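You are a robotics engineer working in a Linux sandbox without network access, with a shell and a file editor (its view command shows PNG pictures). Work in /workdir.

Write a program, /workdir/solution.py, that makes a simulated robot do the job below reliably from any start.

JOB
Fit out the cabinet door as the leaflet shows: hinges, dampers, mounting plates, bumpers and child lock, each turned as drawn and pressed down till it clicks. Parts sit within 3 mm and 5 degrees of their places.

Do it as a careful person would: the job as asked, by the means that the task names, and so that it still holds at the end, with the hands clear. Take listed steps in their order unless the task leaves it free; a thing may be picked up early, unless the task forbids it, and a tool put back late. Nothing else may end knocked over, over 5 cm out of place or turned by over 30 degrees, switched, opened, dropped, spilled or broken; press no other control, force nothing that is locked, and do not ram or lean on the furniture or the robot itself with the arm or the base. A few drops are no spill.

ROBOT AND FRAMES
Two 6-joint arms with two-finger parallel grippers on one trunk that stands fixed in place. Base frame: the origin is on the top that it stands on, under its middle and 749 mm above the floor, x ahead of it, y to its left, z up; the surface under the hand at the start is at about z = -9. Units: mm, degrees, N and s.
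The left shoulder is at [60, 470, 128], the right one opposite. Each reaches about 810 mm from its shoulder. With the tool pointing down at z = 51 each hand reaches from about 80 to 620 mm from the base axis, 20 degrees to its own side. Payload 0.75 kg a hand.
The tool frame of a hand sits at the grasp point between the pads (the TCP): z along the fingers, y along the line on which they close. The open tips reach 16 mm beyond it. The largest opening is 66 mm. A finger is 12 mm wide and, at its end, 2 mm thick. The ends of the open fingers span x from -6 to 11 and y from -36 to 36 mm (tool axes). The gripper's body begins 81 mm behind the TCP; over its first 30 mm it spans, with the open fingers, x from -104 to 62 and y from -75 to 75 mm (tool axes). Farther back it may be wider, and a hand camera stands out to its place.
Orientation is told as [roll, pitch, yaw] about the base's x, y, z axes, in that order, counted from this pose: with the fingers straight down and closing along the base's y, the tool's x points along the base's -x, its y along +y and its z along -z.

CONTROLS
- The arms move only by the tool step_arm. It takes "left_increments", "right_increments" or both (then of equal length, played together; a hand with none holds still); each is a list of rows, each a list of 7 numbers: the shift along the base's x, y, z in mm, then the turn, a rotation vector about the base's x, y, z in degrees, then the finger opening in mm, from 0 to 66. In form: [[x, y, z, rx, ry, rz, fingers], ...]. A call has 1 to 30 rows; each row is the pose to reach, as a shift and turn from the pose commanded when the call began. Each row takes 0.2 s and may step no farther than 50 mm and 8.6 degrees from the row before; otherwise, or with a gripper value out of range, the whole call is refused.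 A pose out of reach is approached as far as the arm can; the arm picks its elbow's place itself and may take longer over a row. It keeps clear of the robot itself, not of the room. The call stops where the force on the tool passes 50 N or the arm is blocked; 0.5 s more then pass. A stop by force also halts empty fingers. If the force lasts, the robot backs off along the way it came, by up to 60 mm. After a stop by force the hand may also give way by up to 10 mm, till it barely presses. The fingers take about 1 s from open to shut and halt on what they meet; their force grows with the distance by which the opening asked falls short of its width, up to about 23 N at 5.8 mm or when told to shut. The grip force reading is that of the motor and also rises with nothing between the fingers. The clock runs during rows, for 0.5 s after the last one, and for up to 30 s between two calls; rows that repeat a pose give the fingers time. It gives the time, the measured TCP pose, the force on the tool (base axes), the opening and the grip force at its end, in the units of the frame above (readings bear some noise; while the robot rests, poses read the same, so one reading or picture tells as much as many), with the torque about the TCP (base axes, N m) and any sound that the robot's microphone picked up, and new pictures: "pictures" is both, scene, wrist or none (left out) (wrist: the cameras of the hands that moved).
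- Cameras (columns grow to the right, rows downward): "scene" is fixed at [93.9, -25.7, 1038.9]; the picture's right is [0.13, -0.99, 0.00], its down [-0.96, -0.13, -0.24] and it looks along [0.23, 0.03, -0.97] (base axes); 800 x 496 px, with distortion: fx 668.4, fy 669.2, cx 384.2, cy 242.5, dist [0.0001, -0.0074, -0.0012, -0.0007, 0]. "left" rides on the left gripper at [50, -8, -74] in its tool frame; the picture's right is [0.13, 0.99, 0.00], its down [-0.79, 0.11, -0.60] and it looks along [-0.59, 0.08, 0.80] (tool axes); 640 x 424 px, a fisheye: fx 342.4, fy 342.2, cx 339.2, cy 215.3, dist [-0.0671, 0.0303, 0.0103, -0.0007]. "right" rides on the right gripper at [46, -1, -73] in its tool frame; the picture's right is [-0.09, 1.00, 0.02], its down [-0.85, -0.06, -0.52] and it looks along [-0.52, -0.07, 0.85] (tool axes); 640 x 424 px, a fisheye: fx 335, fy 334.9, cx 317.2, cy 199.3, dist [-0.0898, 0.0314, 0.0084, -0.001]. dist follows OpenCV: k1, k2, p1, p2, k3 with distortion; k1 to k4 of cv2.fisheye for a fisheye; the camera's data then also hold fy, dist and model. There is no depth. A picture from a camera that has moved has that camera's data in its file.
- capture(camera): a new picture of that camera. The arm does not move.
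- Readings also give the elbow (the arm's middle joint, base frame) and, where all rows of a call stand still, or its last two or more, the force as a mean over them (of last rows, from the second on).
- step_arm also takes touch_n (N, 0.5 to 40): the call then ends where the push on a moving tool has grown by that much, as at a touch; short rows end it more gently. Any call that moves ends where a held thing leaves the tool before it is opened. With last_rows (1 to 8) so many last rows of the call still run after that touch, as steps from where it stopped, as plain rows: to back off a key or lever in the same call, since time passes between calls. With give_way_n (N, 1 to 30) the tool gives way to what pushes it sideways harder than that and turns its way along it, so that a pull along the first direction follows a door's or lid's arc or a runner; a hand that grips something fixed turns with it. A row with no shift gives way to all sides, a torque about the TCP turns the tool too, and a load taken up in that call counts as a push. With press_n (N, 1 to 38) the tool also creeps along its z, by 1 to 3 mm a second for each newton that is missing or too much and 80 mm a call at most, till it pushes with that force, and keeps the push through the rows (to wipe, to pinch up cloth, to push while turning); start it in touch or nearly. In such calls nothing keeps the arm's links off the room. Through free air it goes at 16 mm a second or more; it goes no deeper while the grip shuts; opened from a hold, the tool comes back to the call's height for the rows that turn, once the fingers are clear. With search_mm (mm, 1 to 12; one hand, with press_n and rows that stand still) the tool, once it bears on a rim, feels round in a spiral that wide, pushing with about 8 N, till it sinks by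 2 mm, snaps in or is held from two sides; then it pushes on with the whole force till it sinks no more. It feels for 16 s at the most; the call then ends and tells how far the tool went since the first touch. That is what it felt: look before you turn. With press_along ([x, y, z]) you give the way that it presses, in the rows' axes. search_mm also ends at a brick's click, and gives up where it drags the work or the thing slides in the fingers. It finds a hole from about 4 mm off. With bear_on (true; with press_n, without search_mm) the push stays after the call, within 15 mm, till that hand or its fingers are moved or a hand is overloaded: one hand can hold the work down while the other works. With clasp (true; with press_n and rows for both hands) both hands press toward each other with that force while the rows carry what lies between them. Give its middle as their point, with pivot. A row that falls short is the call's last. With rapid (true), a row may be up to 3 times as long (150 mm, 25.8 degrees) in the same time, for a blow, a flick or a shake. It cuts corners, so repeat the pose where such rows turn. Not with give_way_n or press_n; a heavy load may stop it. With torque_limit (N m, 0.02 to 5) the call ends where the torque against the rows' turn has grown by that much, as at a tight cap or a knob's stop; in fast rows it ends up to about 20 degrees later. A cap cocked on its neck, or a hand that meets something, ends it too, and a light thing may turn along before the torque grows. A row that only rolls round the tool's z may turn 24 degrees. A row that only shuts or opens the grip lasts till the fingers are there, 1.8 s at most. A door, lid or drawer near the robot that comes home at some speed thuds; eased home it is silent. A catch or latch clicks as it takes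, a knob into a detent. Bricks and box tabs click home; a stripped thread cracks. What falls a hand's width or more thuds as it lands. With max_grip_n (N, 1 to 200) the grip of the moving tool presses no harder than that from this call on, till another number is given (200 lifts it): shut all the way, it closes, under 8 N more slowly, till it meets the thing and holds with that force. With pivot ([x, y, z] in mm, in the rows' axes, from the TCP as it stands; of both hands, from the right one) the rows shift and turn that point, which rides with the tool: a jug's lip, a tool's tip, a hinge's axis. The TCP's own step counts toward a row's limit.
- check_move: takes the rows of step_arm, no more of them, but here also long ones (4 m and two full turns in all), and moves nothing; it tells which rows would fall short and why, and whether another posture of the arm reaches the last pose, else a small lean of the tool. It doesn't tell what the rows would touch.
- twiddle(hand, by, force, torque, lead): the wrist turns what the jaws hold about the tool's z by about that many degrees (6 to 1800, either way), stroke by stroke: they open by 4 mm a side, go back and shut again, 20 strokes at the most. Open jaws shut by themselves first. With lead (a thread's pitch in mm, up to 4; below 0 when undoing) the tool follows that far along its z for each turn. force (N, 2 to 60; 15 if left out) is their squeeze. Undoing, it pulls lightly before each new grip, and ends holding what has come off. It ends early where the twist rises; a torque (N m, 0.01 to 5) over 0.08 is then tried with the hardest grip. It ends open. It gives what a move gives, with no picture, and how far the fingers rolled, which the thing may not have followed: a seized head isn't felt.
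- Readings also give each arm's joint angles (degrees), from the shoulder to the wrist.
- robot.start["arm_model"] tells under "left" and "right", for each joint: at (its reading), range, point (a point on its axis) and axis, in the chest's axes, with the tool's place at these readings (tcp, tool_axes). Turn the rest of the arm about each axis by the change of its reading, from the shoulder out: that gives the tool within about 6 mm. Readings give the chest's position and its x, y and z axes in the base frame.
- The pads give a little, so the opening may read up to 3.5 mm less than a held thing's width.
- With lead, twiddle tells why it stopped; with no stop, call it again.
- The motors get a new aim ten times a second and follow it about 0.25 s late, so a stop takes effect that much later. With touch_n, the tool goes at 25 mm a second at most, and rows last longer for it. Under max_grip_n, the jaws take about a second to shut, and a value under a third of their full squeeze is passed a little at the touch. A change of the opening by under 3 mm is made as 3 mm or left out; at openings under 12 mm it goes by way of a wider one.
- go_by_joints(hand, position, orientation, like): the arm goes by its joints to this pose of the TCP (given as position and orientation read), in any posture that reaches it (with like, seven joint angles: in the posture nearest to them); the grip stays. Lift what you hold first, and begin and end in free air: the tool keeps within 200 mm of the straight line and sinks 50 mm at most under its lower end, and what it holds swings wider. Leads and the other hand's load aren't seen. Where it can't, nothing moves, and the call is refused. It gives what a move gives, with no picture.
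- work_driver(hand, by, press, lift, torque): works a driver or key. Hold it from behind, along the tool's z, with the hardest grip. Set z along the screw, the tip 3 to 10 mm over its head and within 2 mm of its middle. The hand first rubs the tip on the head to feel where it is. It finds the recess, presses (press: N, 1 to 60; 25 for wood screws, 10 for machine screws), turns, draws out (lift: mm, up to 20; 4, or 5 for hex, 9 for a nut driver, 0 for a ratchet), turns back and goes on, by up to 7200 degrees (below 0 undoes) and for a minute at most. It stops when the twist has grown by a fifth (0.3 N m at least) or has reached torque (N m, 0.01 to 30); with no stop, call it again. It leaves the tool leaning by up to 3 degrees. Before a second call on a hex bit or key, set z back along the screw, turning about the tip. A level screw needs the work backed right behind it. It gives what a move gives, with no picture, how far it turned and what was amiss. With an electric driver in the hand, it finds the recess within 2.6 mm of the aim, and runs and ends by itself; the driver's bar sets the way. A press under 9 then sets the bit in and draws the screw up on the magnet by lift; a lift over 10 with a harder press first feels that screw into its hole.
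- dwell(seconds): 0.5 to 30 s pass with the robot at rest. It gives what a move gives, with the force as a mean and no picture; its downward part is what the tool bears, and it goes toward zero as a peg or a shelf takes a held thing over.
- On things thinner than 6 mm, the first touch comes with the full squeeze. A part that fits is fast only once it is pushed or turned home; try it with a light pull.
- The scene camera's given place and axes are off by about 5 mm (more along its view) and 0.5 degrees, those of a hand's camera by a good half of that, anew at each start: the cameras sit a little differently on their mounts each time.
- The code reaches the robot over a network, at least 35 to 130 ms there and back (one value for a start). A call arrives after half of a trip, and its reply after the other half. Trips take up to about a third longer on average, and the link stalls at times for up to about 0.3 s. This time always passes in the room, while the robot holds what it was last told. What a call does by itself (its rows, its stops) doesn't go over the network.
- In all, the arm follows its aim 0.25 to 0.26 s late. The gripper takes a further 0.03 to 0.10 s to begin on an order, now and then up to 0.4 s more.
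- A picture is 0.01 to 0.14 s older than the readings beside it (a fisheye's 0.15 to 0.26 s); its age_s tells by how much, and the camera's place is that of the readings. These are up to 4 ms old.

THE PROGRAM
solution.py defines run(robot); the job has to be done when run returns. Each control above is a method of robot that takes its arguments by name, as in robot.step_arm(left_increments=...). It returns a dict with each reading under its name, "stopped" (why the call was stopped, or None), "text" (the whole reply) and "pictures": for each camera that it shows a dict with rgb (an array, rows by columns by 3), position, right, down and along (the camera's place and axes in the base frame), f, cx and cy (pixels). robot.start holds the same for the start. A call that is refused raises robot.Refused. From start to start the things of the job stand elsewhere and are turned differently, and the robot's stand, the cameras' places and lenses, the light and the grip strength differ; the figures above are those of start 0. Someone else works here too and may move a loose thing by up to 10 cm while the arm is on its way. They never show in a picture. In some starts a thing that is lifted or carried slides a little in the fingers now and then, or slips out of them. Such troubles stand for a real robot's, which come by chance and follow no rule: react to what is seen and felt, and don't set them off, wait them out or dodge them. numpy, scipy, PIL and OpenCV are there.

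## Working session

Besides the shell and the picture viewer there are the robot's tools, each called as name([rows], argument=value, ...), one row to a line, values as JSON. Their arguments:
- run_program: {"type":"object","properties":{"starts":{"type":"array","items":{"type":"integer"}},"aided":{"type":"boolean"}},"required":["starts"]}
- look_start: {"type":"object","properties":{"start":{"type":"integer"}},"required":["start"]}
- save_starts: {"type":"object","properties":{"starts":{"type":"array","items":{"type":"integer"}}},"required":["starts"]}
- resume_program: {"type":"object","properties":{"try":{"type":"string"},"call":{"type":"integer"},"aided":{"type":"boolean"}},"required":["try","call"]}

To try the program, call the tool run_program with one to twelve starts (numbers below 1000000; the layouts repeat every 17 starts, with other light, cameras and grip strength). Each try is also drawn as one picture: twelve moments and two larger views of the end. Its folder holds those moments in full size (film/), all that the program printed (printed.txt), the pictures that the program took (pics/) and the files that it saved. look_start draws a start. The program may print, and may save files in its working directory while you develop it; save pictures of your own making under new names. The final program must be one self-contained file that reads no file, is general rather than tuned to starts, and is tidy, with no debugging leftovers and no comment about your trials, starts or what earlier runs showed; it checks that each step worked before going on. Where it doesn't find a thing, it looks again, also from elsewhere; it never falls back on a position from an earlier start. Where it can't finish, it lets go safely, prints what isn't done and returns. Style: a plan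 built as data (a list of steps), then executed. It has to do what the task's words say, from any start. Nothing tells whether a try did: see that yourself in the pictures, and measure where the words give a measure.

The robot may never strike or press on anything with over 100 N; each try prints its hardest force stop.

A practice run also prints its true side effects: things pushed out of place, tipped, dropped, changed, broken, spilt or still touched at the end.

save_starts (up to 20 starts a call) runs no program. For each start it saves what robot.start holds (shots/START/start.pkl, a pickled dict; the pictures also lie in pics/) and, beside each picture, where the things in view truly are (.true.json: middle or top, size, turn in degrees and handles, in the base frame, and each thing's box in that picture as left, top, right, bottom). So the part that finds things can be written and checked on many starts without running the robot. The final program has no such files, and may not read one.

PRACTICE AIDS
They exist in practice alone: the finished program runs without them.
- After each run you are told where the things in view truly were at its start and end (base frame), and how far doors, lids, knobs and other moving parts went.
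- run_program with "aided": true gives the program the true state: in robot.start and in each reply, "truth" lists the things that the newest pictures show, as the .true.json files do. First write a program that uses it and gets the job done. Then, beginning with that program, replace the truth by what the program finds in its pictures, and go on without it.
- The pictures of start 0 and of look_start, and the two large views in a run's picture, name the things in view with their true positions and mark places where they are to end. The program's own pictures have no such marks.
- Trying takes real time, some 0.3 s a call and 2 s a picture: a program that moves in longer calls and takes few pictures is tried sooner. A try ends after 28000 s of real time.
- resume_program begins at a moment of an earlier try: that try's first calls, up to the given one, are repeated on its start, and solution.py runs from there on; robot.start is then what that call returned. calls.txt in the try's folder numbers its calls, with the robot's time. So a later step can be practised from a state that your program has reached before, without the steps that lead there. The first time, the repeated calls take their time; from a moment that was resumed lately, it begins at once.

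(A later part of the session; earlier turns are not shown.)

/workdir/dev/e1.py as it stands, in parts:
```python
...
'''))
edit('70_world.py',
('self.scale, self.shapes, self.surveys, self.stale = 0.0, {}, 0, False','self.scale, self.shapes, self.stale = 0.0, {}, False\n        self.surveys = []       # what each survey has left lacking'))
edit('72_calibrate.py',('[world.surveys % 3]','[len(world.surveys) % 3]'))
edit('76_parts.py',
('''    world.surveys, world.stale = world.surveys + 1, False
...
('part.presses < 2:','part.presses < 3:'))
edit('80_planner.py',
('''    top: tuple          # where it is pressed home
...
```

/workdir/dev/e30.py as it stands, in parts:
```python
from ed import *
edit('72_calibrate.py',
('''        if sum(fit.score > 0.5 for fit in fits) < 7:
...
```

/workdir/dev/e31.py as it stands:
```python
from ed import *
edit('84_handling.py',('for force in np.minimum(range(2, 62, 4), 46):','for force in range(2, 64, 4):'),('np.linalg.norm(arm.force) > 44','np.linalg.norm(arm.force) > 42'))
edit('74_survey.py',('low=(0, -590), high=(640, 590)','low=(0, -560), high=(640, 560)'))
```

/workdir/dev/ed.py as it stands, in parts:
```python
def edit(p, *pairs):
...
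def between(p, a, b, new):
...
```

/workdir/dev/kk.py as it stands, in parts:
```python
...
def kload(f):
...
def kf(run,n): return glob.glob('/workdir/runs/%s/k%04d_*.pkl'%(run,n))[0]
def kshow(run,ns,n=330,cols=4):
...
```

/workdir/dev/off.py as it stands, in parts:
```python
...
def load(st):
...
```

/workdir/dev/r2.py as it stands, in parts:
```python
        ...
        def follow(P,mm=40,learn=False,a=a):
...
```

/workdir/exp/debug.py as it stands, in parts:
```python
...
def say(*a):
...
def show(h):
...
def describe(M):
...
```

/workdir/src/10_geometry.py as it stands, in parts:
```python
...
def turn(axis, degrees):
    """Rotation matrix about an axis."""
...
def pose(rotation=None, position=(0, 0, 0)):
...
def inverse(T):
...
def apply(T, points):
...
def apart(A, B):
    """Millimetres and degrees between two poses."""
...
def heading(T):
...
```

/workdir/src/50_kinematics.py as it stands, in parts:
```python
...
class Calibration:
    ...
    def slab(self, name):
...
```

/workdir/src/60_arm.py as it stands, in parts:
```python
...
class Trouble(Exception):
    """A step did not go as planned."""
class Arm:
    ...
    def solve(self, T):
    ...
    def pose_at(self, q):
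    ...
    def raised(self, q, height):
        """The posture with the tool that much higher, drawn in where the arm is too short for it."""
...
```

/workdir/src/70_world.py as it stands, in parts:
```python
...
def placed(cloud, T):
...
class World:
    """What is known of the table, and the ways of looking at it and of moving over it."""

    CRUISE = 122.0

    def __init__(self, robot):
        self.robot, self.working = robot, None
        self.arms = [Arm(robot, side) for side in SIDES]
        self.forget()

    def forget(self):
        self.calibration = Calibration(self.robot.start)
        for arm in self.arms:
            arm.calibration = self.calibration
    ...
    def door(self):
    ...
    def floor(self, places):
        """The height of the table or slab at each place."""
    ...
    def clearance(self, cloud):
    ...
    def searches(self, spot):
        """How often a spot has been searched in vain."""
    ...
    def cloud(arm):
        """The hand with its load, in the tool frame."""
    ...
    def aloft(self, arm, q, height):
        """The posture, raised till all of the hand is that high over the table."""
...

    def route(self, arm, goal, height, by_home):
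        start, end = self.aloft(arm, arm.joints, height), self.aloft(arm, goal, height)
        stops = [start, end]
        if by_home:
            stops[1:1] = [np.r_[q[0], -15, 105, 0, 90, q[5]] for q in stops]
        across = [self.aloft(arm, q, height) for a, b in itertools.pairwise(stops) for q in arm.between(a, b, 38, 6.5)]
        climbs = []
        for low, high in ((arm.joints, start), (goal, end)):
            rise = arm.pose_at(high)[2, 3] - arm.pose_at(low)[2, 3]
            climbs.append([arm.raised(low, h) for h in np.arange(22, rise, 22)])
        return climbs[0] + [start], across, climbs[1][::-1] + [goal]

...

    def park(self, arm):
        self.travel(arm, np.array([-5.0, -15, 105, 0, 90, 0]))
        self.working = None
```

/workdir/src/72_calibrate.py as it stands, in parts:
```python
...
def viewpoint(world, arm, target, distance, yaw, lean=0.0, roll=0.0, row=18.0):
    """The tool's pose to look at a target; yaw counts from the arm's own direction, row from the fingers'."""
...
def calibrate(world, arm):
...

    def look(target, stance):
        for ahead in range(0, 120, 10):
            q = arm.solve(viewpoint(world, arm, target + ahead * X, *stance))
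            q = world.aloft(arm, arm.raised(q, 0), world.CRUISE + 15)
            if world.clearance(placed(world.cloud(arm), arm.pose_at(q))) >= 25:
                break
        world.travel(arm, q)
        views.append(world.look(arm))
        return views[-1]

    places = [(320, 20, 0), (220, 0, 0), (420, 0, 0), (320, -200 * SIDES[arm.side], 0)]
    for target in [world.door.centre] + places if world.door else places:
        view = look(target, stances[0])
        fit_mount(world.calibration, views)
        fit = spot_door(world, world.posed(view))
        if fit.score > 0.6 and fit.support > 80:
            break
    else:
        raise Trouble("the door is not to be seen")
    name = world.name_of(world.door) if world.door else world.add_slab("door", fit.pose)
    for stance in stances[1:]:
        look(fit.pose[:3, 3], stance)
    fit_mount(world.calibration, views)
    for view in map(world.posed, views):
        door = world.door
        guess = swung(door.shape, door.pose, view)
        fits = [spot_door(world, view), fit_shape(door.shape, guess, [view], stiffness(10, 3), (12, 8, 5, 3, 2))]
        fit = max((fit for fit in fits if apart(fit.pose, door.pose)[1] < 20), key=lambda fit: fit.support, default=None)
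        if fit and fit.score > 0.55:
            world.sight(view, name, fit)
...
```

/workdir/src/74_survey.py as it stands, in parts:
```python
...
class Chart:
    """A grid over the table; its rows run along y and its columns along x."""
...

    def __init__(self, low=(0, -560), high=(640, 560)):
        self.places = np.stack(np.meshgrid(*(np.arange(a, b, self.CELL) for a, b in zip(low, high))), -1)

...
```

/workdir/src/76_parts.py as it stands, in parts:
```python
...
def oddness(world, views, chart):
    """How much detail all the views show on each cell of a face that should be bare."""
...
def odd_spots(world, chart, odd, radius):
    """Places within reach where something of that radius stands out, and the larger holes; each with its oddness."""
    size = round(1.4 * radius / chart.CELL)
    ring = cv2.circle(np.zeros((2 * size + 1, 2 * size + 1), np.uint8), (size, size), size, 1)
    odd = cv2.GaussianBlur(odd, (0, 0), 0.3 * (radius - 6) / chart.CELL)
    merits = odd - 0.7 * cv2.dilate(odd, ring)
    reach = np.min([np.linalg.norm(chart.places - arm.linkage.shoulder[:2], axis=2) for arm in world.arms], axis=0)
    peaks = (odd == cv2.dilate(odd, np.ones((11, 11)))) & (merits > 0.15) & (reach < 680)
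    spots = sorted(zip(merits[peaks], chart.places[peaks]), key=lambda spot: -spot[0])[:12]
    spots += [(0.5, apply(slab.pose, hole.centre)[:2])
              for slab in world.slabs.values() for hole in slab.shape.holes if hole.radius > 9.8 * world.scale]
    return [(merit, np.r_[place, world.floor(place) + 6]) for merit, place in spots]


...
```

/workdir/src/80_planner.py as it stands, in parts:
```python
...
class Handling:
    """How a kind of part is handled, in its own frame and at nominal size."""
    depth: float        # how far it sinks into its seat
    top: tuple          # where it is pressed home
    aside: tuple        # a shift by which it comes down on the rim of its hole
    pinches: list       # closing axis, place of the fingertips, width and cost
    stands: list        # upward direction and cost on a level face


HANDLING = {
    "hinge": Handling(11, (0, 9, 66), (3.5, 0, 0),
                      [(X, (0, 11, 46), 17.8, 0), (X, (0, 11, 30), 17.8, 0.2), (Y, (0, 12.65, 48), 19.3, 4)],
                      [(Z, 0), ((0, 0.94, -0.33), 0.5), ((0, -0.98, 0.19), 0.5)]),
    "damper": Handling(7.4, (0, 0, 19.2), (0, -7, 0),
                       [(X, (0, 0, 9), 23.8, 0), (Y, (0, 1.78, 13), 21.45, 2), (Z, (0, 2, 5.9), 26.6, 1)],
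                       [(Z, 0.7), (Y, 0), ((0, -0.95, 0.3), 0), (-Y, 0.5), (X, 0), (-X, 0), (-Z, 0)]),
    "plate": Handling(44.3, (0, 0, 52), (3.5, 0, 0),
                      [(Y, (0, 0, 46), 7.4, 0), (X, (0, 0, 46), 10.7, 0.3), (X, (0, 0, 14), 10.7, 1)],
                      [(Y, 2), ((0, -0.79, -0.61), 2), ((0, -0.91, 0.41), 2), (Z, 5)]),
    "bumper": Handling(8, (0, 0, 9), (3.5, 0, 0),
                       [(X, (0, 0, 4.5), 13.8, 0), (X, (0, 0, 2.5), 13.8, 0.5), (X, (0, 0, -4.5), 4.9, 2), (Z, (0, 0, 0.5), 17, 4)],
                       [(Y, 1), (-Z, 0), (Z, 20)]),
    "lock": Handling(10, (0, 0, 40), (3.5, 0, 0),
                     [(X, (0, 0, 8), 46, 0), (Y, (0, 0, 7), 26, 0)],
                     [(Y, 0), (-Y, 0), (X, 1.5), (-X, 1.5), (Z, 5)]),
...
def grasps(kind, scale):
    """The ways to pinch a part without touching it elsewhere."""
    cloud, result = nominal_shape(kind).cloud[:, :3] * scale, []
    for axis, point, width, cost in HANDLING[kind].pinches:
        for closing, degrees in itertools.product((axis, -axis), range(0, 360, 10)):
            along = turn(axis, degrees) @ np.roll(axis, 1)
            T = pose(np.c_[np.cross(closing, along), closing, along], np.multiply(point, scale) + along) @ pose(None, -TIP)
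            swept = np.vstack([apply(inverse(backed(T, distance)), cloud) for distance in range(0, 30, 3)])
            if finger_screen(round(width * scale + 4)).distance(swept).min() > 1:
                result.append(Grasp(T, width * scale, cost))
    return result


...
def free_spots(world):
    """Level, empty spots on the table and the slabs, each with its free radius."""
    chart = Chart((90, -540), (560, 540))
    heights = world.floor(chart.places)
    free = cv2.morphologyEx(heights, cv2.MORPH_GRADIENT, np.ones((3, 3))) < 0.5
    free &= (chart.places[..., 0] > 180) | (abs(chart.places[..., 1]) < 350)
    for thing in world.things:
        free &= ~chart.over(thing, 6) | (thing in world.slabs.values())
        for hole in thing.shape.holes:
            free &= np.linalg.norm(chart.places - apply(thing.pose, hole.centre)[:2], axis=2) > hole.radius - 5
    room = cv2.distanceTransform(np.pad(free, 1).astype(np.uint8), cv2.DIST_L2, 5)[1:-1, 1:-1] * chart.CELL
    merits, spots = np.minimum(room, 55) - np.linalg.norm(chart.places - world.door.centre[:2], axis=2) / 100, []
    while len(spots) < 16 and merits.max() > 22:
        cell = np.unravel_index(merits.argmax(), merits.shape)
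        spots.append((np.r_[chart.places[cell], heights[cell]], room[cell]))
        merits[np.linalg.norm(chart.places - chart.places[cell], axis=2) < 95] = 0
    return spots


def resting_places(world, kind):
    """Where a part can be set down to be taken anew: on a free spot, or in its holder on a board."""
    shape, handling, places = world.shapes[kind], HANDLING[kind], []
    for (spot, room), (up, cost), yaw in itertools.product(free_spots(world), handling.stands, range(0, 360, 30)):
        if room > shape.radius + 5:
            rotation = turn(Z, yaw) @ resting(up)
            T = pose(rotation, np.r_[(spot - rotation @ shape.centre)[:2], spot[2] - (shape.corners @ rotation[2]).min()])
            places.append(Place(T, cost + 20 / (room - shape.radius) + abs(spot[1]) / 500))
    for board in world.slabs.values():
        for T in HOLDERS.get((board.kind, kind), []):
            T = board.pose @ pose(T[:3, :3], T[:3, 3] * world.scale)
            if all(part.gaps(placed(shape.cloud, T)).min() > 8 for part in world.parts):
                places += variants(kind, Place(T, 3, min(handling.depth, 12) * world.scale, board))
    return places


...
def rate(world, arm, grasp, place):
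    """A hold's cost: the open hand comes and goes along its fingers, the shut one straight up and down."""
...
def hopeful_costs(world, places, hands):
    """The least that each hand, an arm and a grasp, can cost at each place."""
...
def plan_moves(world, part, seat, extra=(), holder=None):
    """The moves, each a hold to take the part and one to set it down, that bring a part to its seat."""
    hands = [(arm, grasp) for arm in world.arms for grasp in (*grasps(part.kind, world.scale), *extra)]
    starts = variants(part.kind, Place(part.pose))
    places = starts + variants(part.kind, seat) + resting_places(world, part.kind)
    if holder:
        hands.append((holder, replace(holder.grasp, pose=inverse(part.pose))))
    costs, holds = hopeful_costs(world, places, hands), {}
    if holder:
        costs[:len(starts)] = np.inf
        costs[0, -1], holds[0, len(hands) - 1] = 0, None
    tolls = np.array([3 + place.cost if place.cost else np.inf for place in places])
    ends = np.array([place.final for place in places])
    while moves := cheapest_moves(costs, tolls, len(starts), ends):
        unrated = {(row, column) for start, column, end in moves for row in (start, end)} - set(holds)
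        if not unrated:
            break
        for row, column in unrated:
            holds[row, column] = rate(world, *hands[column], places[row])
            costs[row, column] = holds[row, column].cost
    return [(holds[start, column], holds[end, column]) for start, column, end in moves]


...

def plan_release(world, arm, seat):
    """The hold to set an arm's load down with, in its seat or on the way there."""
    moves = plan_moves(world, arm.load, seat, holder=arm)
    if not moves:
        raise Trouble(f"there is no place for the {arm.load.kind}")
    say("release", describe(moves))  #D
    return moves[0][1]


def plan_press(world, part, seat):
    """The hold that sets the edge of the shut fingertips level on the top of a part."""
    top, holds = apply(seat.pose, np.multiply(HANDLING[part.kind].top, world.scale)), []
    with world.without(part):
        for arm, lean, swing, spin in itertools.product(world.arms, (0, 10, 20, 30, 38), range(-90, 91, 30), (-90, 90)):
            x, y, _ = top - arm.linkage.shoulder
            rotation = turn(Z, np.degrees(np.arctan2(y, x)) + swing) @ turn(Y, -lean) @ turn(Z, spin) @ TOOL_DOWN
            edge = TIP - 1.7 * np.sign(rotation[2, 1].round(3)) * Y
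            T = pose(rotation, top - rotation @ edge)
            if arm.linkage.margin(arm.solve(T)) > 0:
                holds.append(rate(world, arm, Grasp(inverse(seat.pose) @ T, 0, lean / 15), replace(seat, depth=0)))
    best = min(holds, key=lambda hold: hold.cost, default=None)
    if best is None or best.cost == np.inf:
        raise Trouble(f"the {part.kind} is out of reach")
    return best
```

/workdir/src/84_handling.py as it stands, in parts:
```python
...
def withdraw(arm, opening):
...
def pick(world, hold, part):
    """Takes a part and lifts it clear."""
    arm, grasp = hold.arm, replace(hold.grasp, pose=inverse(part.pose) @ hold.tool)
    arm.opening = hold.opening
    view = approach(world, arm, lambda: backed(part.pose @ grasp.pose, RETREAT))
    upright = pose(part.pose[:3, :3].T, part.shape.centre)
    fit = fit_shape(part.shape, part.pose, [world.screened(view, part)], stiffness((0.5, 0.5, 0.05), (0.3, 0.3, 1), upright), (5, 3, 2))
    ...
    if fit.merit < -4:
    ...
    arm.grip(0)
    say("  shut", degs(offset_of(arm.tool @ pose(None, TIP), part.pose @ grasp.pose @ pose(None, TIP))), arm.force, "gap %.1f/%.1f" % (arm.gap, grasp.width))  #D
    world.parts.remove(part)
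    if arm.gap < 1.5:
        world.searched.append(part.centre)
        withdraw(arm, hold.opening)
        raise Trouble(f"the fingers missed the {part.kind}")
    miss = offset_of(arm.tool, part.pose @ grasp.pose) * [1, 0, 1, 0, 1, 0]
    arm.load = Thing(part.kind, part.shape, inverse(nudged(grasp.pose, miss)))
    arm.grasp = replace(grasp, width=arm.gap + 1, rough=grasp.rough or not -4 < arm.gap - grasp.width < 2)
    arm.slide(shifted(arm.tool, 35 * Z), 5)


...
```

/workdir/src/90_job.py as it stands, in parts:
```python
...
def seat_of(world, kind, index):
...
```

View /workdir/tmp/m.png

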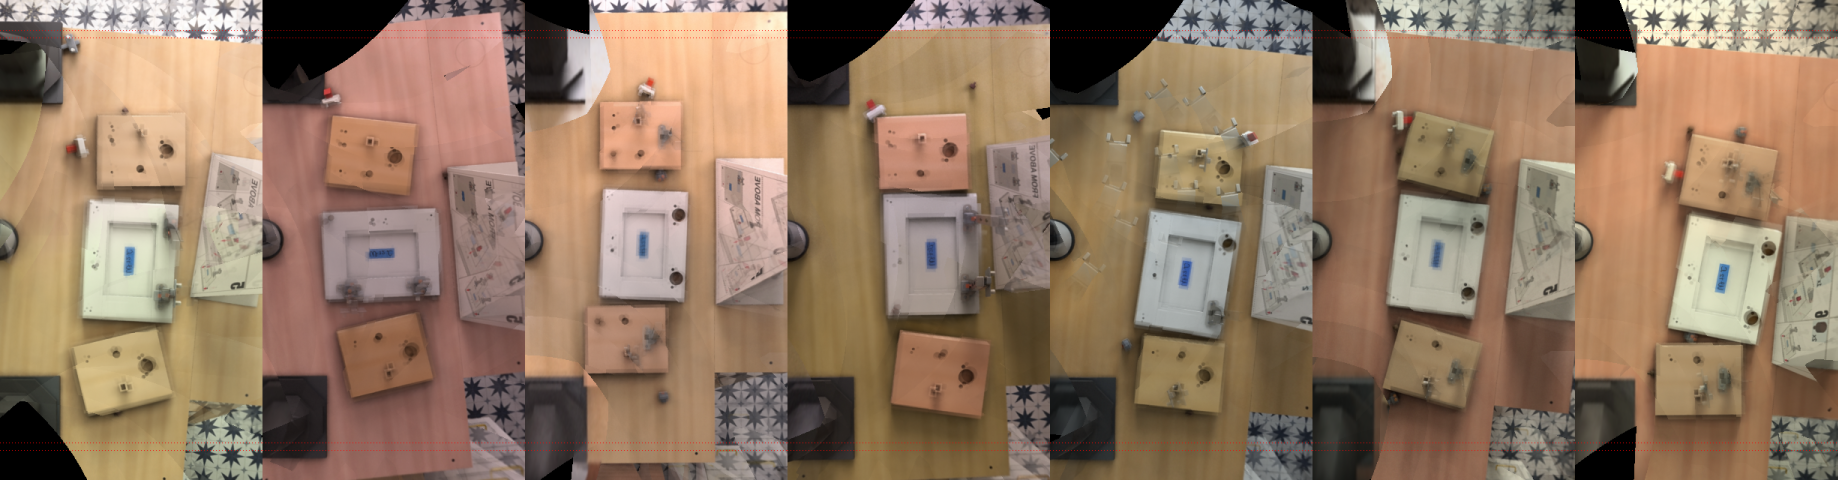

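```bash
cd /workdir/dev; export OMP_NUM_THREADS=1 OPENBLAS_NUM_THREADS=1; cp -r ../src ../tmp/src_v4; cat > e32.py <<'E'
from ed import *
edit('74_survey.py',('low=(0, -560), high=(640, 560)','low=(0, -660), high=(660, 660)'))
edit('76_parts.py',('''(merits > 0.15) & (reach < 680)''','''(merits > 0.15) & (reach < 680) & (abs(chart.places[..., 1]) < 590)'''))
edit('72_calibrate.py',('''    def look(target, stance):
        for ahead in range(0, 120, 10):
            q = arm.solve(viewpoint(world, arm, target + ahead * X, *stance))
''','''    def look(target, distance, yaw, lean, roll):
        for share in np.linspace(0, 1, 11):
            q = arm.solve(viewpoint(world, arm, target + share * 120 * X, distance, yaw, lean, (1 - share) * roll))
'''),('look(target, stances[0])','look(target, *stances[0])'),('look(fit.pose[:3, 3], stance)','look(fit.pose[:3, 3], *stance)'))
between('70_world.py','    def route(','    def park(','''    def route(self, arm, goal, height, swing, folded):
        """The postures up, across and down to a goal; on the way the arm may swing outward and fold in."""
        ends = [self.aloft(arm, q, height) for q in (arm.joints, goal)]
        stops = [np.r_[q[0] - swing, q[1:]] for q in ends]
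        if folded:
            stops[1:1] = [np.r_[q[0], self.PARKED[1:5], q[5]] for q in stops]
        legs = [(a, b) for a, b in itertools.pairwise([ends[0], *stops, ends[1]]) if (a != b).any()]
        across = ends[:1] + [self.aloft(arm, q, height) for a, b in legs for q in arm.between(a, b, 38, 6.5)]
        up, down = ([arm.raised(low, rise) for rise in np.arange(22, (arm.pose_at(high) - arm.pose_at(low))[2, 3], 22)]
                    for low, high in zip((arm.joints, goal), ends))
        return up, across, down[::-1] + [goal]

    def travel(self, arm, goal):
        """Moves to a posture over the tops of the things, once the other arm is out of the way."""
        if self.working not in (None, arm):
            self.park(self.working)
        self.working, cloud = arm, self.cloud(arm)

        def room(postures):
            return min(self.clearance(placed(cloud, arm.pose_at(q))) for q in postures)

        if apart(arm.tool, arm.pose_at(goal))[0] < 150 and room(arm.between(arm.joints, goal, 12, 5)) >= 22:
            return arm.follow([goal], 30)
        for swing, folded, rise in itertools.product((0, 12), (False, True), (0, 60)):
            up, across, down = self.route(arm, goal, self.CRUISE + rise, swing, folded)
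            if room(across) >= min(12, room([across[0], across[-1]]) - 3) and room(down) > -2:
                return arm.follow(up + across + down, 46)
        raise Trouble(f"the {arm.side} arm has no free way")

''')
edit('70_world.py',('''self.travel(arm, np.array([-5.0, -15, 105, 0, 90, 0]))''','self.travel(arm, self.PARKED)'),('''    CRUISE = 122.0
''','''    CRUISE = 122.0
    PARKED = np.array([-5.0, -15, 105, 0, 90, 0])
'''))
edit('84_handling.py',('''    world.parts.remove(part)
    if arm.gap < 1.5:
        world.searched.append(part.centre)
        withdraw(arm, hold.opening)
        raise Trouble(f"the fingers missed the {part.kind}")
''','''    if arm.gap < 1.5:
        world.searched.append(part.centre)
        if world.searches(part.centre) > 1:
            world.parts.remove(part)
        withdraw(arm, hold.opening)
        raise Trouble(f"the fingers missed the {part.kind}")
    world.parts.remove(part)
'''))
edit('80_planner.py',
('''    pinches: list       # closing axis, place of the fingertips, width and cost
''','''    pinches: list       # closing axis, a point, how far the fingertips reach past it, width and cost
'''),
('[(X, (0, 11, 46), 17.8, 0), (X, (0, 11, 30), 17.8, 0.2), (Y, (0, 12.65, 48), 19.3, 4)]','[(X, (0, 11, 46), 1, 17.8, 0), (X, (0, 11, 30), 1, 17.8, 0.2), (Y, (0, 12.65, 48), 1, 19.3, 4)]'),
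('[(X, (0, 0, 9), 23.8, 0), (Y, (0, 1.78, 13), 21.45, 2), (Z, (0, 2, 5.9), 26.6, 1)]','[(X, (0, 0, 9), 1, 23.8, 0), (Y, (0, 1.78, 13), 1, 21.45, 2), (Z, (0, 2, 5.9), 1, 26.6, 1)]'),
('[(Y, (0, 0, 46), 7.4, 0), (X, (0, 0, 46), 10.7, 0.3), (X, (0, 0, 14), 10.7, 1)]','''[(Y, (0, 0, 46), 1, 7.4, 0), (X, (0, 0, 46), 1, 10.7, 0.3),
                       (X, (0, 0, 14), 1, 10.7, 1), (X, (0, 5, 32.2), 3.5, 49.6, 2)]'''),
('[(X, (0, 0, 4.5), 13.8, 0), (X, (0, 0, 2.5), 13.8, 0.5), (X, (0, 0, -4.5), 4.9, 2), (Z, (0, 0, 0.5), 17, 4)]','''[(X, (0, 0, 4.5), 1, 13.8, 0), (X, (0, 0, 2.5), 1, 13.8, 0.5),
                        (X, (0, 0, -4.5), 1, 4.9, 2), (Z, (0, 0, 0.5), 1, 17, 4)]'''),
('[(X, (0, 0, 8), 46, 0), (Y, (0, 0, 7), 26, 0)]','[(X, (0, 0, 8), 1, 46, 0), (Y, (0, 0, 7), 1, 26, 0)]'),
('for axis, point, width, cost in','for axis, point, reach, width, cost in'),
('np.multiply(point, scale) + along)','np.multiply(point, scale) + reach * along)'),
('''    """Level, empty spots on the table and the slabs, each with its free radius."""
    chart = Chart((90, -540), (560, 540))
    heights = world.floor(chart.places)
    free = cv2.morphologyEx(heights, cv2.MORPH_GRADIENT, np.ones((3, 3))) < 0.5
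''','''    """Level, empty spots on the slabs and on the table between them and the arms, each with its free radius."""
    chart = Chart((90, -540), (560, 540))
    heights = world.floor(chart.places)
    feet = [apply(slab.pose, slab.shape.corners) for slab in world.slabs.values()] + [arm.linkage.shoulder for arm in world.arms]
    bounds = ConvexHull(np.vstack(feet)[:, :2]).equations
    free = (chart.places @ bounds[:, :2].T + bounds[:, 2]).max(2) < 30
    free &= cv2.morphologyEx(heights, cv2.MORPH_GRADIENT, np.ones((3, 3))) < 0.5
'''),
('''def resting_places(world, kind):''','''def resting_places(world, kind, stands):'''),
('itertools.product(free_spots(world), handling.stands,','itertools.product(free_spots(world), stands,'),
('resting_places(world, part.kind)','resting_places(world, part.kind, HANDLING[part.kind].stands)'),
)
between('80_planner.py','def plan_release(','def plan_press(','''def plan_release(world, arm, seat):
    """The hold to set an arm's load down with: in its seat, on the way there, or else as it hangs."""
    if moves := plan_moves(world, arm.load, seat, holder=arm):
        say("release", describe(moves))  #D
        return moves[0][1]
    grasp = replace(arm.grasp, pose=inverse(arm.load.pose), rough=True)
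    stands = HANDLING[arm.load.kind].stands + [((arm.tool @ arm.load.pose)[2, :3], 25), (-grasp.pose[:3, 2], 30)]
    places = resting_places(world, arm.load.kind, stands)
    costs = hopeful_costs(world, places, [(arm, grasp)])[:, 0] + [place.cost for place in places]
    holds = (rate(world, arm, grasp, places[row]) for row in np.argsort(costs) if costs[row] < np.inf)
    if hold := next((hold for hold in holds if hold.cost < np.inf), None):
        say("release anywhere", show(hold))  #D
        return hold
    raise Trouble(f"there is no place for the {arm.load.kind}")


''')
E
python3 e32.py; cat > r3.py <<'E'
from kk import *
D,w,V=kload(kf('023_start153',1587)); arm=w.arms[1]; seat=seat_of(w,'plate',1)
print([(s[:2].round().tolist(),round(r)) for s,r in free_spots(w)])
plan_release(w,arm,seat)
HANDLING['plate'].pinches.pop(); grasps.cache_clear(); plan_release(w,arm,seat)
for f in sorted(glob.glob('/workdir/runs/023_start15[369]/k*_survey.pkl')):
    D,w,V=kload(f); ch=Chart(); odd=oddness(w,V,ch)
    for k in ('plate','bumper'): print(f[-24:-11],k,' '.join('(%d,%d)%.1f'%(*s[:2],m) for m,s in odd_spots(w,ch,odd,w.shapes[k].radius) if m!=.5))
E
time python3 r3.py
```

```text
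[([344.0, 56.0], 60), ([168.0, 44.0], 55), ([162.0, 140.0], 56), ([172.0, -52.0], 56), ([194.0, -148.0], 55), ([164.0, 236.0], 56), ([268.0, 366.0], 55), ([238.0, -386.0], 55), ([328.0, -226.0], 49), ([134.0, -304.0], 46), ([348.0, 290.0], 36), ([448.0, -182.0], 36), ([412.0, 390.0], 36), ([410.0, -296.0], 36), ([462.0, 280.0], 34), ([120.0, -208.0], 32)]
 release R~9  > (344,83)up+0+1+0 t26^ o7 c2.7 | R52 t49v o7 c3.1 > HOLDER t39^ o7 c1.9 | R8 t20^ o7 c0.3 > SEAT t20^ o7 c0.6 
 release anywhere (357,79)up+0+1+0 t26^ o7 c2.6 
tart153/k0151 plate (414,-124)1.5 (344,230)1.5 (194,-244)1.4 (330,-344)1.3 (310,464)1.0 (352,374)0.9 (658,-524)0.8 (658,410)0.7 (384,-258)0.7 (222,-578)0.6 (434,228)0.5 (26,66)0.5
tart153/k0151 bumper (328,-340)1.2 (654,410)0.9 (306,460)0.9 (416,-132)0.8 (652,-526)0.8 (384,-260)0.8 (334,222)0.8 (196,-244)0.7 (456,-232)0.7 (352,224)0.7 (354,374)0.7 (176,-242)0.7
tart153/k0817 plate (310,318)1.6 (658,-548)1.0 (346,-574)0.8 (454,-4)0.5 (360,-266)0.5 (390,-32)0.5 (26,66)0.5 (658,408)0.4 (530,436)0.4 (422,226)0.4 (448,182)0.4 (400,-132)0.4
tart153/k0817 bumper (344,-578)1.0 (650,408)0.8 (316,314)0.7 (656,-552)0.7 (294,466)0.6 (294,-38)0.6 (444,178)0.6 (316,-340)0.6 (324,-556)0.6 (450,-10)0.6 (400,-34)0.5 (326,458)0.5
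tart153/k1040 plate (196,-506)1.5 (366,-264)0.9 (26,70)0.6 (478,-132)0.5 (430,226)0.5 (454,-4)0.5 (540,-544)0.4 (390,-30)0.4 (532,494)0.4 (332,458)0.4 (658,412)0.4 (438,-568)0.4
tart153/k1040 bumper (652,414)1.0 (184,-506)0.9 (368,-266)0.8 (184,-538)0.8 (162,-348)0.8 (326,458)0.7 (440,178)0.6 (430,222)0.6 (540,-544)0.6 (478,-138)0.6 (398,-32)0.5 (186,-258)0.5
tart153/k1164 plate (658,-530)1.1 (362,-266)0.9 (658,410)0.7 (28,66)0.5 (222,-580)0.5 (352,-570)0.5 (452,0)0.5 (430,-564)0.4 (194,-222)0.4 (474,-130)0.4 (430,228)0.4 (386,-32)0.4
tart153/k1164 bumper (654,410)0.9 (324,456)0.8 (188,-256)0.7 (654,-532)0.7 (364,-266)0.7 (436,222)0.6 (294,462)0.6 (442,178)0.6 (194,-228)0.6 (266,-138)0.6 (222,-578)0.6 (314,-338)0.6
tart153/k1348 plate (658,-556)0.7 (360,-268)0.7 (342,-578)0.6 (658,410)0.5 (454,-4)0.5 (528,436)0.5 (24,66)0.5 (328,-558)0.5 (394,-30)0.4 (408,-130)0.4 (444,182)0.4 (212,-214)0.4
tart153/k1348 bumper (650,410)0.8 (212,-218)0.8 (338,-584)0.7 (316,-340)0.7 (442,178)0.7 (320,-558)0.6 (294,468)0.6 (402,-34)0.6 (326,458)0.6 (654,-560)0.6 (294,-38)0.6 (450,-10)0.5
tart153/k1540 plate (196,-508)1.5 (364,-262)0.9 (26,70)0.5 (540,-546)0.5 (478,-132)0.5 (440,-572)0.4 (428,226)0.4 (656,-554)0.4 (388,-30)0.4 (658,412)0.4 (530,494)0.4 (454,-2)0.4
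tart153/k1540 bumper (652,414)1.0 (364,-266)0.9 (184,-540)0.9 (182,-508)0.9 (292,-298)0.8 (206,-516)0.7 (326,456)0.7 (440,178)0.6 (432,-256)0.6 (164,-348)0.6 (428,224)0.6 (542,-548)0.6
tart156/k0144 plate (238,274)1.3 (214,-136)1.1 (222,182)0.9 (658,-366)0.9 (358,330)0.8 (308,-256)0.7 (194,-370)0.7 (644,-494)0.5 (242,-388)0.5 (378,314)0.5 (372,272)0.5 (230,-576)0.5
tart156/k0144 bumper (238,274)1.4 (216,-138)1.1 (504,582)0.9 (332,360)0.8 (184,-368)0.8 (184,170)0.8 (372,268)0.7 (354,332)0.7 (348,-250)0.7 (222,178)0.7 (372,-212)0.6 (338,-204)0.6
tart156/k1291 plate (482,-172)1.0 (658,-414)0.9 (286,-260)0.7 (204,164)0.5 (640,-558)0.5 (658,-260)0.5 (426,212)0.4 (556,462)0.4 (550,376)0.4 (380,-18)0.4 (426,382)0.4 (310,162)0.4
tart156/k1291 bumper (484,-174)1.0 (188,-364)0.8 (504,584)0.7 (222,-12)0.6 (658,-370)0.6 (464,152)0.6 (658,-406)0.6 (204,138)0.5 (656,-470)0.5 (180,-322)0.5 (188,164)0.5 (332,360)0.5
tart159/k0149 plate (232,-328)1.6 (200,276)1.6 (518,-286)1.1 (334,418)0.9 (504,-268)0.9 (422,-86)0.9 (414,-226)0.7 (398,382)0.5 (402,336)0.5 (368,458)0.5 (216,-574)0.5 (216,-544)0.4
tart159/k0149 bumper (368,456)0.9 (182,-368)0.9 (422,-90)0.8 (404,336)0.8 (334,418)0.8 (506,-268)0.8 (658,532)0.8 (194,278)0.7 (228,-324)0.7 (396,384)0.7 (514,-284)0.7 (414,-230)0.7
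tart159/k0370 plate (302,-538)1.2 (398,348)1.1 (338,302)1.0 (396,-218)0.9 (402,-404)0.8 (232,210)0.8 (346,116)0.8 (0,-264)0.7 (492,-256)0.7 (404,254)0.7 (324,408)0.6 (458,-210)0.5
tart159/k0370 bumper (274,294)1.4 (268,92)1.2 (338,302)1.2 (274,60)1.1 (402,-404)1.0 (450,-176)0.9 (238,206)0.8 (346,118)0.8 (420,216)0.8 (402,340)0.8 (396,-222)0.7 (308,-536)0.7
real	0m48.324s
user	0m46.368s
sys	0m1.413s
```

```bash
cd /workdir; ./lg 023_start159 1,400 220 | grep -B6 -A12 "TROUBLE"; grep TROUBLE runs/023_start159/log.txt | cut -c1-300; echo; ./lg 023_start158 1,400 170 | awk '/second mounting/,/child lock/'
```

```text
 418 268 plan R18 (462,-187)up+0+0+1 t29^ o7 c0.4 > SEAT t29^ o7 c0.5 
 426 274 pick 0.66/35 [-0.2 -0.1 0 -0.2 -0.3 0.1] 
 433 281 at [0.1 -0.8 -0.6 0 0.1 0.3] [-4.8 -3.5 0.5] 
 434 282 shut [1.2 -0.7 -0.2 0.1 0.3 0.3] [-4.7 -2.7 0.2] gap 17.6/17.9 
 437 285 load 0.72/37 [-0.3 0.1 -0.3 0.4 0.3 0.2] gap 17.6 {still 0.60/24}
 437 285 release R19 > SEAT t30^ o7 c0.5 
 442 288 TROUBLE the left board has been moved 
 542 370 lacking [] 
 546 372 load 0.71/36 [0 -0.2 0.1 -0.4 -0.2 -0.1] gap 17.6 {still 0.65/29}
 546 372 release R19 > SEAT t30^ o7 c1.2 
 552 375 load 0.66/31 [0 0.3 -0.1 0.6 0.2 0 ] gap 17.6 
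 555 378 load 0.67/32 gap 17.6 
 564 386 gauge [1.4 -0.3 -0.1] sight -1.00 [0.1 0.7 6.7] 
 572 394 tap [0 0.] [0 0.3 -4.7] [0.1 -0.2 -0.2] [-0.8 -2 0.4] 
 573 395 down [-0.3 -0.1 1.2] [-3.5 -5.8 1.6] clicks 0 {2:1.2(0.2,-0.2)}
 608 414 examine [467 15 43.] hinge 4 1 0.61/121/152 up [0 0 1.] off [-0.5 -0.2 0.7 0.2 0.5 0.4] 
 627 429 press left tilt 20 [-1.1 -0.2 0.1] [-2.1 3.4 10.2] clicks 1 {2:1.5 6:1.1 <heard: snap> 10:0.1}
 630 431 ===== fit the first damper 
 648 443 examine [200 278 6.] damper 4 1 0.60/57/76 up [0 0 -1.] off [0 0.3 -0.8 1.1 0 2.1] 
 442  288 TROUBLE the left board has been moved {d 0.64/33 6.8 l 0.32/0 8.1}

1147 739 ===== fit the second mounting plate 
1176 754 examine [367 -280 46.] plate 4 1 0.58/79/102 up [0 0 1.] off [-0.2 0.1 0.2 0.2 0.5 -0.2] 
1176 754 plan R8 (375,-276)up+0+0+1 t29^ o7 c0.5 > SEAT t30^ o7 c0.5 
1190 762 pick 0.64/22 [-0.3 -0.1 0 0.1 0.8 0 ] 
1198 769 at [0.2 -0.5 0 -0.1 -0.1 0 ] [0.9 1.6 2.4] 
1200 770 shut [0.9 -0.9 0.4 0.1 0.2 0.3] [0.9 1.3 4.6] gap 7.8/7.9 
1203 773 load 0.72/21 [-0.2 0.3 -0.1 -0.2 -0.6 0 ] gap 7.8 {still 0.58/13}
1203 773 release R9 > SEAT t29^ o7 c0.5 
1213 777 load 0.58/15 [-0.3 1.4 -0.2 4.1 2.3 2.6] gap 7.8 
1222 785 gauge [0 1.1 -1.1] sight -1.00 [7.2 3.5 10 ] 
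1230 793 tap [0 0.] [0.5 0.3 0.4] [0.1 0.4 0.1] [13.5 9.4 3.6] 
1238 800 tap [-0.5 -0.2] [0.5 -0.3 0.4] [0.7 0.2 0 ] [8.3 6.2 1.3] 
1246 807 tap [-0.8 0 ] [-0.8 0.6 0.3] [0.2 0.2 0.1] [13.2 7.8 3.2] 
1252 813 tap [-0.5 -0.8] [-0.1 -0.7 2.5] [0.2 0.3 -0.1] [11.4 9.1 1.9] 
1261 820 tap [-1 -0.5] [-1 -1.1 0.4] [-0.1 0.1 -0.2] [-5.4 -4.9 3.1] 
1267 826 tap [0.2 1.2] [1.7 1.1 2.2] [0.2 0.1 -0.2] [13.7 9.3 2.1] 
1275 833 tap [0 1.2] [-0.9 3.1 0.4] [-0.3 0.6 0.1] [7.1 4 12.4] 
1283 840 tap [0 1.2] [0.6 1.8 0.3] [0.3 0.2 0 ] [13.8 8 4.4] 
1291 847 tap [-0.2 1 ] [0 2.1 0.4] [0 0.6 -0.2] [7 2 11.6] 
1299 854 tap [-1 0.] [0.5 0.9 0.2] [0.1 0.7 -0.3] [2.2 -0.9 8.9] 
1306 861 tap [1.2 -1 ] [1.8 0.1 0.1] [0.4 0.1 -0.1] [13.5 8.2 2.7] 
1313 868 tap [-1.2 0 ] [-1.7 0.7 0.5] [0.4 0.3 0.1] [13.4 7.9 3.5] 
1314 869 TROUBLE the plate does not go in 
1317 872 load 0.57/14 [1.7 -0.3 -2.8 -0.3 0.2 -0.6] gap 7.8 {still 0.42/5}
1317 872 release R9 > SEAT t32^ o7 c1.3 
1320 875 load 0.58/15 gap 7.8 
1330 884 gauge [0.9 0.3 -2.7] sight -1.00 [7.7 3.4 9.4] 
1333 888 load 0.59/15 gap 7.8 {still 0.59/15}
1341 895 tap [0 0.] [0.4 1.4 -0.3] [0.3 0.3 0 ] [10.6 6.7 1.7] 
1349 902 tap [0 0.] [0.8 1 -0.5] [0 0.6 -0.3] [8.3 2.7 10.8] 
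1357 909 tap [0 -0.2] [1.4 -0.7 -0.6] [-0.2 0.3 -0.3] [8.1 3.7 10.8] 
1365 916 tap [-0.2 0 ] [0.2 -0.9 -0.6] [-0.2 0.4 -0.2] [5.4 2.1 8.4] 
1373 923 tap [-0.2 0.2] [-0.4 0.2 -0.6] [-0.2 0.1 0.1] [-1.9 -1.3 5.2] 
1380 930 tap [-1 -0.5] [-1.2 -0.4 -0.2] [0.3 0.3 0.2] [12.5 8.9 2.8] 
1388 937 tap [0.5 0 ] [2.1 -0.1 -5.1] [0.1 0.4 -0.2] [5.6 5 3 ] 
1395 942 down [1.5 -0.6 1.8] [3.1 2.9 6.8] clicks 0 {2:31.4(0.0,0.8) 2:20.9(0.1,1.1) 2:11.9(0.7,0.7) 2:4.0(0.8,1.1) 2:1.8(0.5,1.4)}
1419 959 examine [510 -62 69.] plate 4 1 0.56/60/86 up [-0.1 -0.9 0.5] off [9.1 2.4 -31.2 -59.5 7.5 -3.5] 
1419 959 plan R11 (505,-70)up+0-1+0 t11^ o7 c1.6 > (175,-45)up+0-1+0 t4 o7 c0.4 | R11 t25v o7 c0.8 > SEAT t40^ o7 c0.9 
1427 966 pick 0.54/16 [0.1 0 0 -0.2 -0.2 0 ] 
1436 973 at [-2.5 1.9 3.4 -0.5 -0.5 -0.4] [-13.6 -12.4 -0.4] 
1438 974 shut [-0.5 0.5 4.7 -0.1 -0.1 -0.3] [7.1 6.9 2.7] gap 10.7/11.5 
1441 977 load 0.51/9 [-0.2 0.3 -3 0.3 2.7 -0.9] gap 10.7 {still 0.31/-1}
1441 977 release R12 > (175,-45)up+0-1+0 t6^ o7 c0.5 | R11 t25v o7 c0.8 > SEAT t40^ o7 c0.9 
1447 980 load 0.56/12 gap 10.7 
1450 983 load 0.57/13 gap 10.7 
1457 990 down [0.9 -0.2 -0.3] [-0.7 0.1 10.5] clicks 0 
1480 1006 examine [201 -60 2.] plate 4 1 0.57/81/115 up [0 -0.9 0.4] off [0.7 -0.6 0.3 0.1 -0.3 1.8] 
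1480 1006 plan R11 (176,-46)up+0-1+0 t25v o7 c0.8 > SEAT t40^ o7 c0.9 
1495 1014 pick 0.59/22 [-0.5 0.1 0 -0.1 0.9 -0.9] 
1503 1021 at [-0.3 -1.1 -0.5 0.2 0 0.2] [1.1 0.1 2.6] 
1505 1022 shut [-0.6 -1.1 0.2 0.1 -0.2 0.3] [1 0.5 1.7] gap 10.7/11.5 
1509 1026 load 0.59/20 [-0.3 0.1 -0.1 0.5 0.1 -0.4] gap 10.7 {still 0.55/16}
1509 1026 release R12 > SEAT t39^ o7 c0.9 
1516 1030 load 0.60/21 [-0.1 -0.2 -0.1 -0.4 0.4 0.4] gap 10.7 
1524 1038 gauge [1.3 0.7 -0.1] sight -0.99 [1 2.2 7.2] 
1533 1046 tap [0 0.] [1.5 -1 -3.6] [0.3 0.3 -0.3] [-0.2 2.4 4.1] 
1543 1053 down [-0.1 -0.8 3.4] [-1.1 -1 12.9] clicks 0 {2:34.0(0.4,0.5) 2:23.5(0.4,-0.6) 2:13.7(0.3,-0.1) 2:4.3(0.3,-0.1) 6:3.6(0.3,0.3) 10:3.4(0.2,0.4) 14:3.4(0.3,0.3)}
1566 1068 examine [508 -62 71.] plate 4 1 0.52/48/73 up [0 0 1.] off [-0.4 -1 -2.5 -1.9 -0.7 1 ] 
1588 1084 press right tilt 20 [-0.9 0.4 -0.7] [3.6 2.7 25.9] clicks 1 {m7 2:1.0 6:0.7 10:0.9 14:0.8 18:0.8 22:0.6(-0.5,-0.1) 26:0.5(-0.5,-0.1) <heard: snap> 30:-0.7(-0.9,
1595 1086 ===== fit the first bumper 
1621 1100 examine [532 426 1.] bumper 4 1 0.65/36/44 up [-0.1 1 0 ] off [0.2 0.2 0 1.7 0.3 -14.1] 
1621 1100 plan L15 (531,425)up+0+1+0 t42v o4 c3.4 > SEAT t50^ o7 c2.1 
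1637 1107 pick 0.64/10 [1 -0.2 0 0 0 -0.2] 
1645 1114 at [0.2 -0.2 0.8 0.2 -0.2 0 ] [10.7 3.2 -4 ] 
1646 1115 shut [0 0.1 0.2 -0.1 0 0 ] [12 3.3 -0.2] gap 12.6/14.8 
1650 1118 load 0.64/8 [-0.3 0 -0.2 0.1 -1.6 0.3] gap 12.6 {still 0.44/2}
1650 1118 release L14 > SEAT t48^ o7 c2.1 
1658 1121 load 0.52/4 gap 12.6 
1661 1124 load 0.52/4 gap 12.6 
1669 1132 gauge [0.3 0.1 -0.4] sight -0.96 [-1.7 -2.3 9.9] 
1677 1140 tap [0 0.] [-0.2 0.5 -5.2] [0.1 0 0.1] [-0.3 -1.1 3.3] 
1678 1141 down [-0.4 0.8 1.1] [-0.2 -4.1 7.3] clicks 0 {2:1.1(0.6,-0.0)}
1705 1158 examine [278 180 18.] bumper 4 1 0.75/38/40 up [0 0 1.] off [-0.4 0.3 0.2 -0.2 0.1 1.3] 
1718 1170 press left tilt 0 [-0.4 1.1 0.2] [0.8 -2.3 4.3] clicks 1 {<heard: snap> 2:0.2}
1720 1172 ===== fit the second bumper 
1747 1187 examine [351 -280 30.] bumper 4 2 0.33/0/1 up [-0.1 0.6 0.8] off [0 -1.8 -1.2 -18.6 7.9 1.1] 
1747 1187 TROUBLE the bumper is not where it was 
1882 1281 examine [492 -408 -1.] bumper 4 1 0.71/39/41 up [-0.1 1 0 ] 
1882 1281 lacking [] 
1900 1293 examine [494 -414 1.] bumper 4 1 0.70/37/40 up [-0.1 1 0 ] off [0 0.2 -0.1 0.1 -0.2 -0.1] 
1900 1293 plan R15 (493,-414)up+0+1+0 t12^ o7 c0.2 > (382,36)up+0+1+0 t9^ o7 c0.3 | R15 t49v o7 c2.3 > SEAT t40^ o7 c0.9 
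1912 1301 pick 0.75/15 [-0.2 0.2 0 0 0 0.1] 
1919 1308 at [-0.1 -0.5 0 0.1 -0.1 0.1] [0.8 0.7 2.5] 
1921 1309 shut [1.1 0.2 0.4 0 0.1 0.2] [1.5 0.2 2.5] gap 12.6/14.8 
1924 1312 load 0.81/15 [0.4 0.1 -1.9 0.3 -0.5 0.3] gap 12.6 {still 0.36/0}
1924 1312 release R14 > (382,36)up+0+1+0 t9^ o7 c0.3 | R15 t49v o7 c2.3 > SEAT t40^ o7 c0.9 
1932 1315 load 0.68/11 gap 12.9 
1937 1319 load 0.70/12 gap 12.9 
1944 1327 down [-0.4 0.7 -1.8] [2.6 6.6 10.9] clicks 0 
1981 1345 examine [382 37 16.] bumper 4 1 0.55/24/37 up [-0.1 1 0 ] off [0.2 2.2 0 1.9 -0.8 -5.5] 
1981 1345 plan L15 (382,37)up+0-1+0 t42v o7 c2.5 > SEAT t50^ o7 c2.2 
1994 1353 pick 0.60/8 [-0.6 -0.5 0 0 -0.1 0.1] 
2003 1360 at [0.2 0.1 -0.1 0.1 0.1 0.1] [0.9 -2.1 2.4] 
2005 1361 shut [-0.1 0 0 0.1 0 0 ] [-0.5 1.3 2.5] gap 12.6/14.8 
2009 1365 load 0.55/5 gap 12.6 {still 0.55/5}
2009 1365 release L14 > SEAT t50^ o7 c2.2 
2022 1369 load 0.51/4 gap 12.6 
2025 1372 load 0.56/5 gap 12.6 
2032 1379 gauge [0.5 -0.3 0.5] sight -0.96 [-0.7 -1 5.1] 
2041 1387 tap [0 0.] [0.9 0.5 -0.6] [-0.4 0.1 0.2] [-2.3 3.5 5.7] 
2048 1394 tap [-0.2 -0.2] [0.3 0.7 -1 ] [-0.2 0 0 ] [-3.8 7.1 7.6] 
2055 1401 tap [-0.2 -0.5] [0.1 -1.1 -0.2] [-0.2 -0.1 0.2] [-1.7 5.8 7.4] 
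2063 1408 tap [-0.5 0 ] [-0.4 0.3 -3.9] [-0.1 0.1 0.2] [0.5 -2.1 3.5] 
2065 1410 down [-1 1.1 1.9] [0.9 -0.5 4.7] clicks 0 {2:3.1(0.5,1.2) 2:1.9(0.3,1.2)}
2103 1428 examine [273 -102 18.] bumper 4 1 0.76/34/34 up [0 0 1.] off [-0.2 -1.7 -0.1 -1.1 0.9 -0.1] 
2118 1442 press right tilt 0 [0 -1.2 0.2] [0.3 2.4 6.1] clicks 1 {<heard: snap> 2:0.2}
2121 1444 ===== fit the child lock 
```

```bash
cd /workdir; cat dev/c7.py; cd dev; export OMP_NUM_THREADS=1 OPENBLAS_NUM_THREADS=1; cat > r5.py <<'E'
from kk import *
NAMES={'plate':'mounting','hinge':'cup','damper':'damper','bumper':'bumper','lock':'lock'}
def truth_in(D,w,kind,near):
    td=[t for t in D['truth'] if 'bored' in t['name']]
    if not td: return None
    fix=w.door.pose@inverse(pose(turn(Z,td[0]['yaw']),td[0]['centre'][:2]+[td[0]['foot_top_z'][0]]))
    c=[(apply(fix,np.array(t['centre'])),t) for t in D['truth'] if NAMES[kind] in t['name']]
    return min(c,key=lambda x:np.linalg.norm(x[0]-near),default=None)
if __name__=='__main__':
    run=sys.argv[1]; ns=[int(a) for a in sys.argv[2:]]
    for n in ns:
        D,w,V=kload(kf(run,n)); c=apply(D['pose'],w.shapes[D['kind']].centre); t=truth_in(D,w,D['kind'],c)
        print(n,'fit in tool',apply(inverse(V[0].tool),c),t and ('true',apply(inverse(V[0].tool),t[0]),t[0]-c,t[1]['size'],t[1]['yaw'],round(heading(D['pose']),1)))
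    kshow(run,ns,300,5)
E
python3 r5.py 023_start158 773 777 872 875 888 959
```

```text
from kk import *
from multiprocessing import Pool
def job(f):
    D,w,V=kload(f); v=V[0]; a=[a for a in w.arms if a.side==v.side][0]
    if not a.load: return
    bare=v.varied(screens=v.screens[:1]); v=bare.varied(screens=bare.screens + [(part.shape, part.pose, 1.5) for part in w.parts])
    T=v.tool@a.load.pose; whole, shown = (Trace(a.load.shape, T, each, 0).weights.sum() for each in (bare, v))
    if shown<max(23,.85*whole): return f,a.load.kind,None,shown,whole
    fit=fit_load(a,v); tip=pose(None,TIP); c=apply(T,a.load.shape.centre)
    tr=min([np.array(t['centre']) for t in D['truth'] if a.load.kind in t['name'] and 'board' not in t['name']]+[c*0],key=lambda t:np.linalg.norm(t-c))
    return f,a.load.kind,degs(offset_of(inverse(fit.pose) @ v.tool @ tip, inverse(a.load.pose) @ tip)),fit,(tr[2]-c[2],apply(fit.pose,a.load.shape.centre)[2]-c[2],a.grasp.rough)
F=sorted(glob.glob('/workdir/runs/019_*/k*_load.pkl')); print(len(F))
with Pool() as p: R=[r for r in p.map(job,F,1) if r]
print(collections.Counter((r[1],r[4]<23) for r in R if r[2] is None), collections.Counter(r[1] for r in R))
np.set_printoptions(precision=1)
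for f,k,o,fit,z in R:
    if o is not None and (abs(o[2])>2 or abs(z[0])>3.5 or fit.score<.45): print(f.split('start')[1][:9],k,'%.2f/%d/%d'%(fit.score,fit.merit,fit.evidence),o,'true dz %.1f fit dz %.1f %d'%z)
773 fit in tool [-7.84  6.78 33.27] ('true', array([-7.  ,  5.35, 33.43]), array([ 1.28, -1.02,  0.28]), [54.0, 22.0, 56.0], 82.0, np.float64(81.2))
777 fit in tool [-7.98  7.09 32.63] ('true', array([-7.23,  5.78, 32.57]), array([-1.3 ,  0.64,  0.41]), [54.0, 22.0, 56.0], -89.0, np.float64(-90.4))
872 fit in tool [-9.29  7.13 34.5 ] ('true', array([-8.06,  6.38, 32.14]), array([-0.58, -0.23,  2.7 ]), [54.0, 22.0, 56.0], -90.0, np.float64(-91.0))
875 fit in tool [-9.29  7.12 34.5 ] ('true', array([-7.39,  5.42, 32.7 ]), array([-1.51,  0.66,  2.65]), [54.0, 22.0, 56.0], -89.0, np.float64(-90.7))
888 fit in tool [-9.29  7.14 34.5 ] ('true', array([-7.79,  5.93, 32.6 ]), array([-1.  ,  0.27,  2.5 ]), [54.0, 22.0, 56.0], -89.0, np.float64(-90.8))
959 fit in tool [-39.96  35.34 124.21] ('true', array([-39.87,  36.06, 124.1 ]), array([ 0.71, -0.2 ,  0.05]), [54.0, 22.0, 56.0], -96.0, np.float64(-97.2))
```

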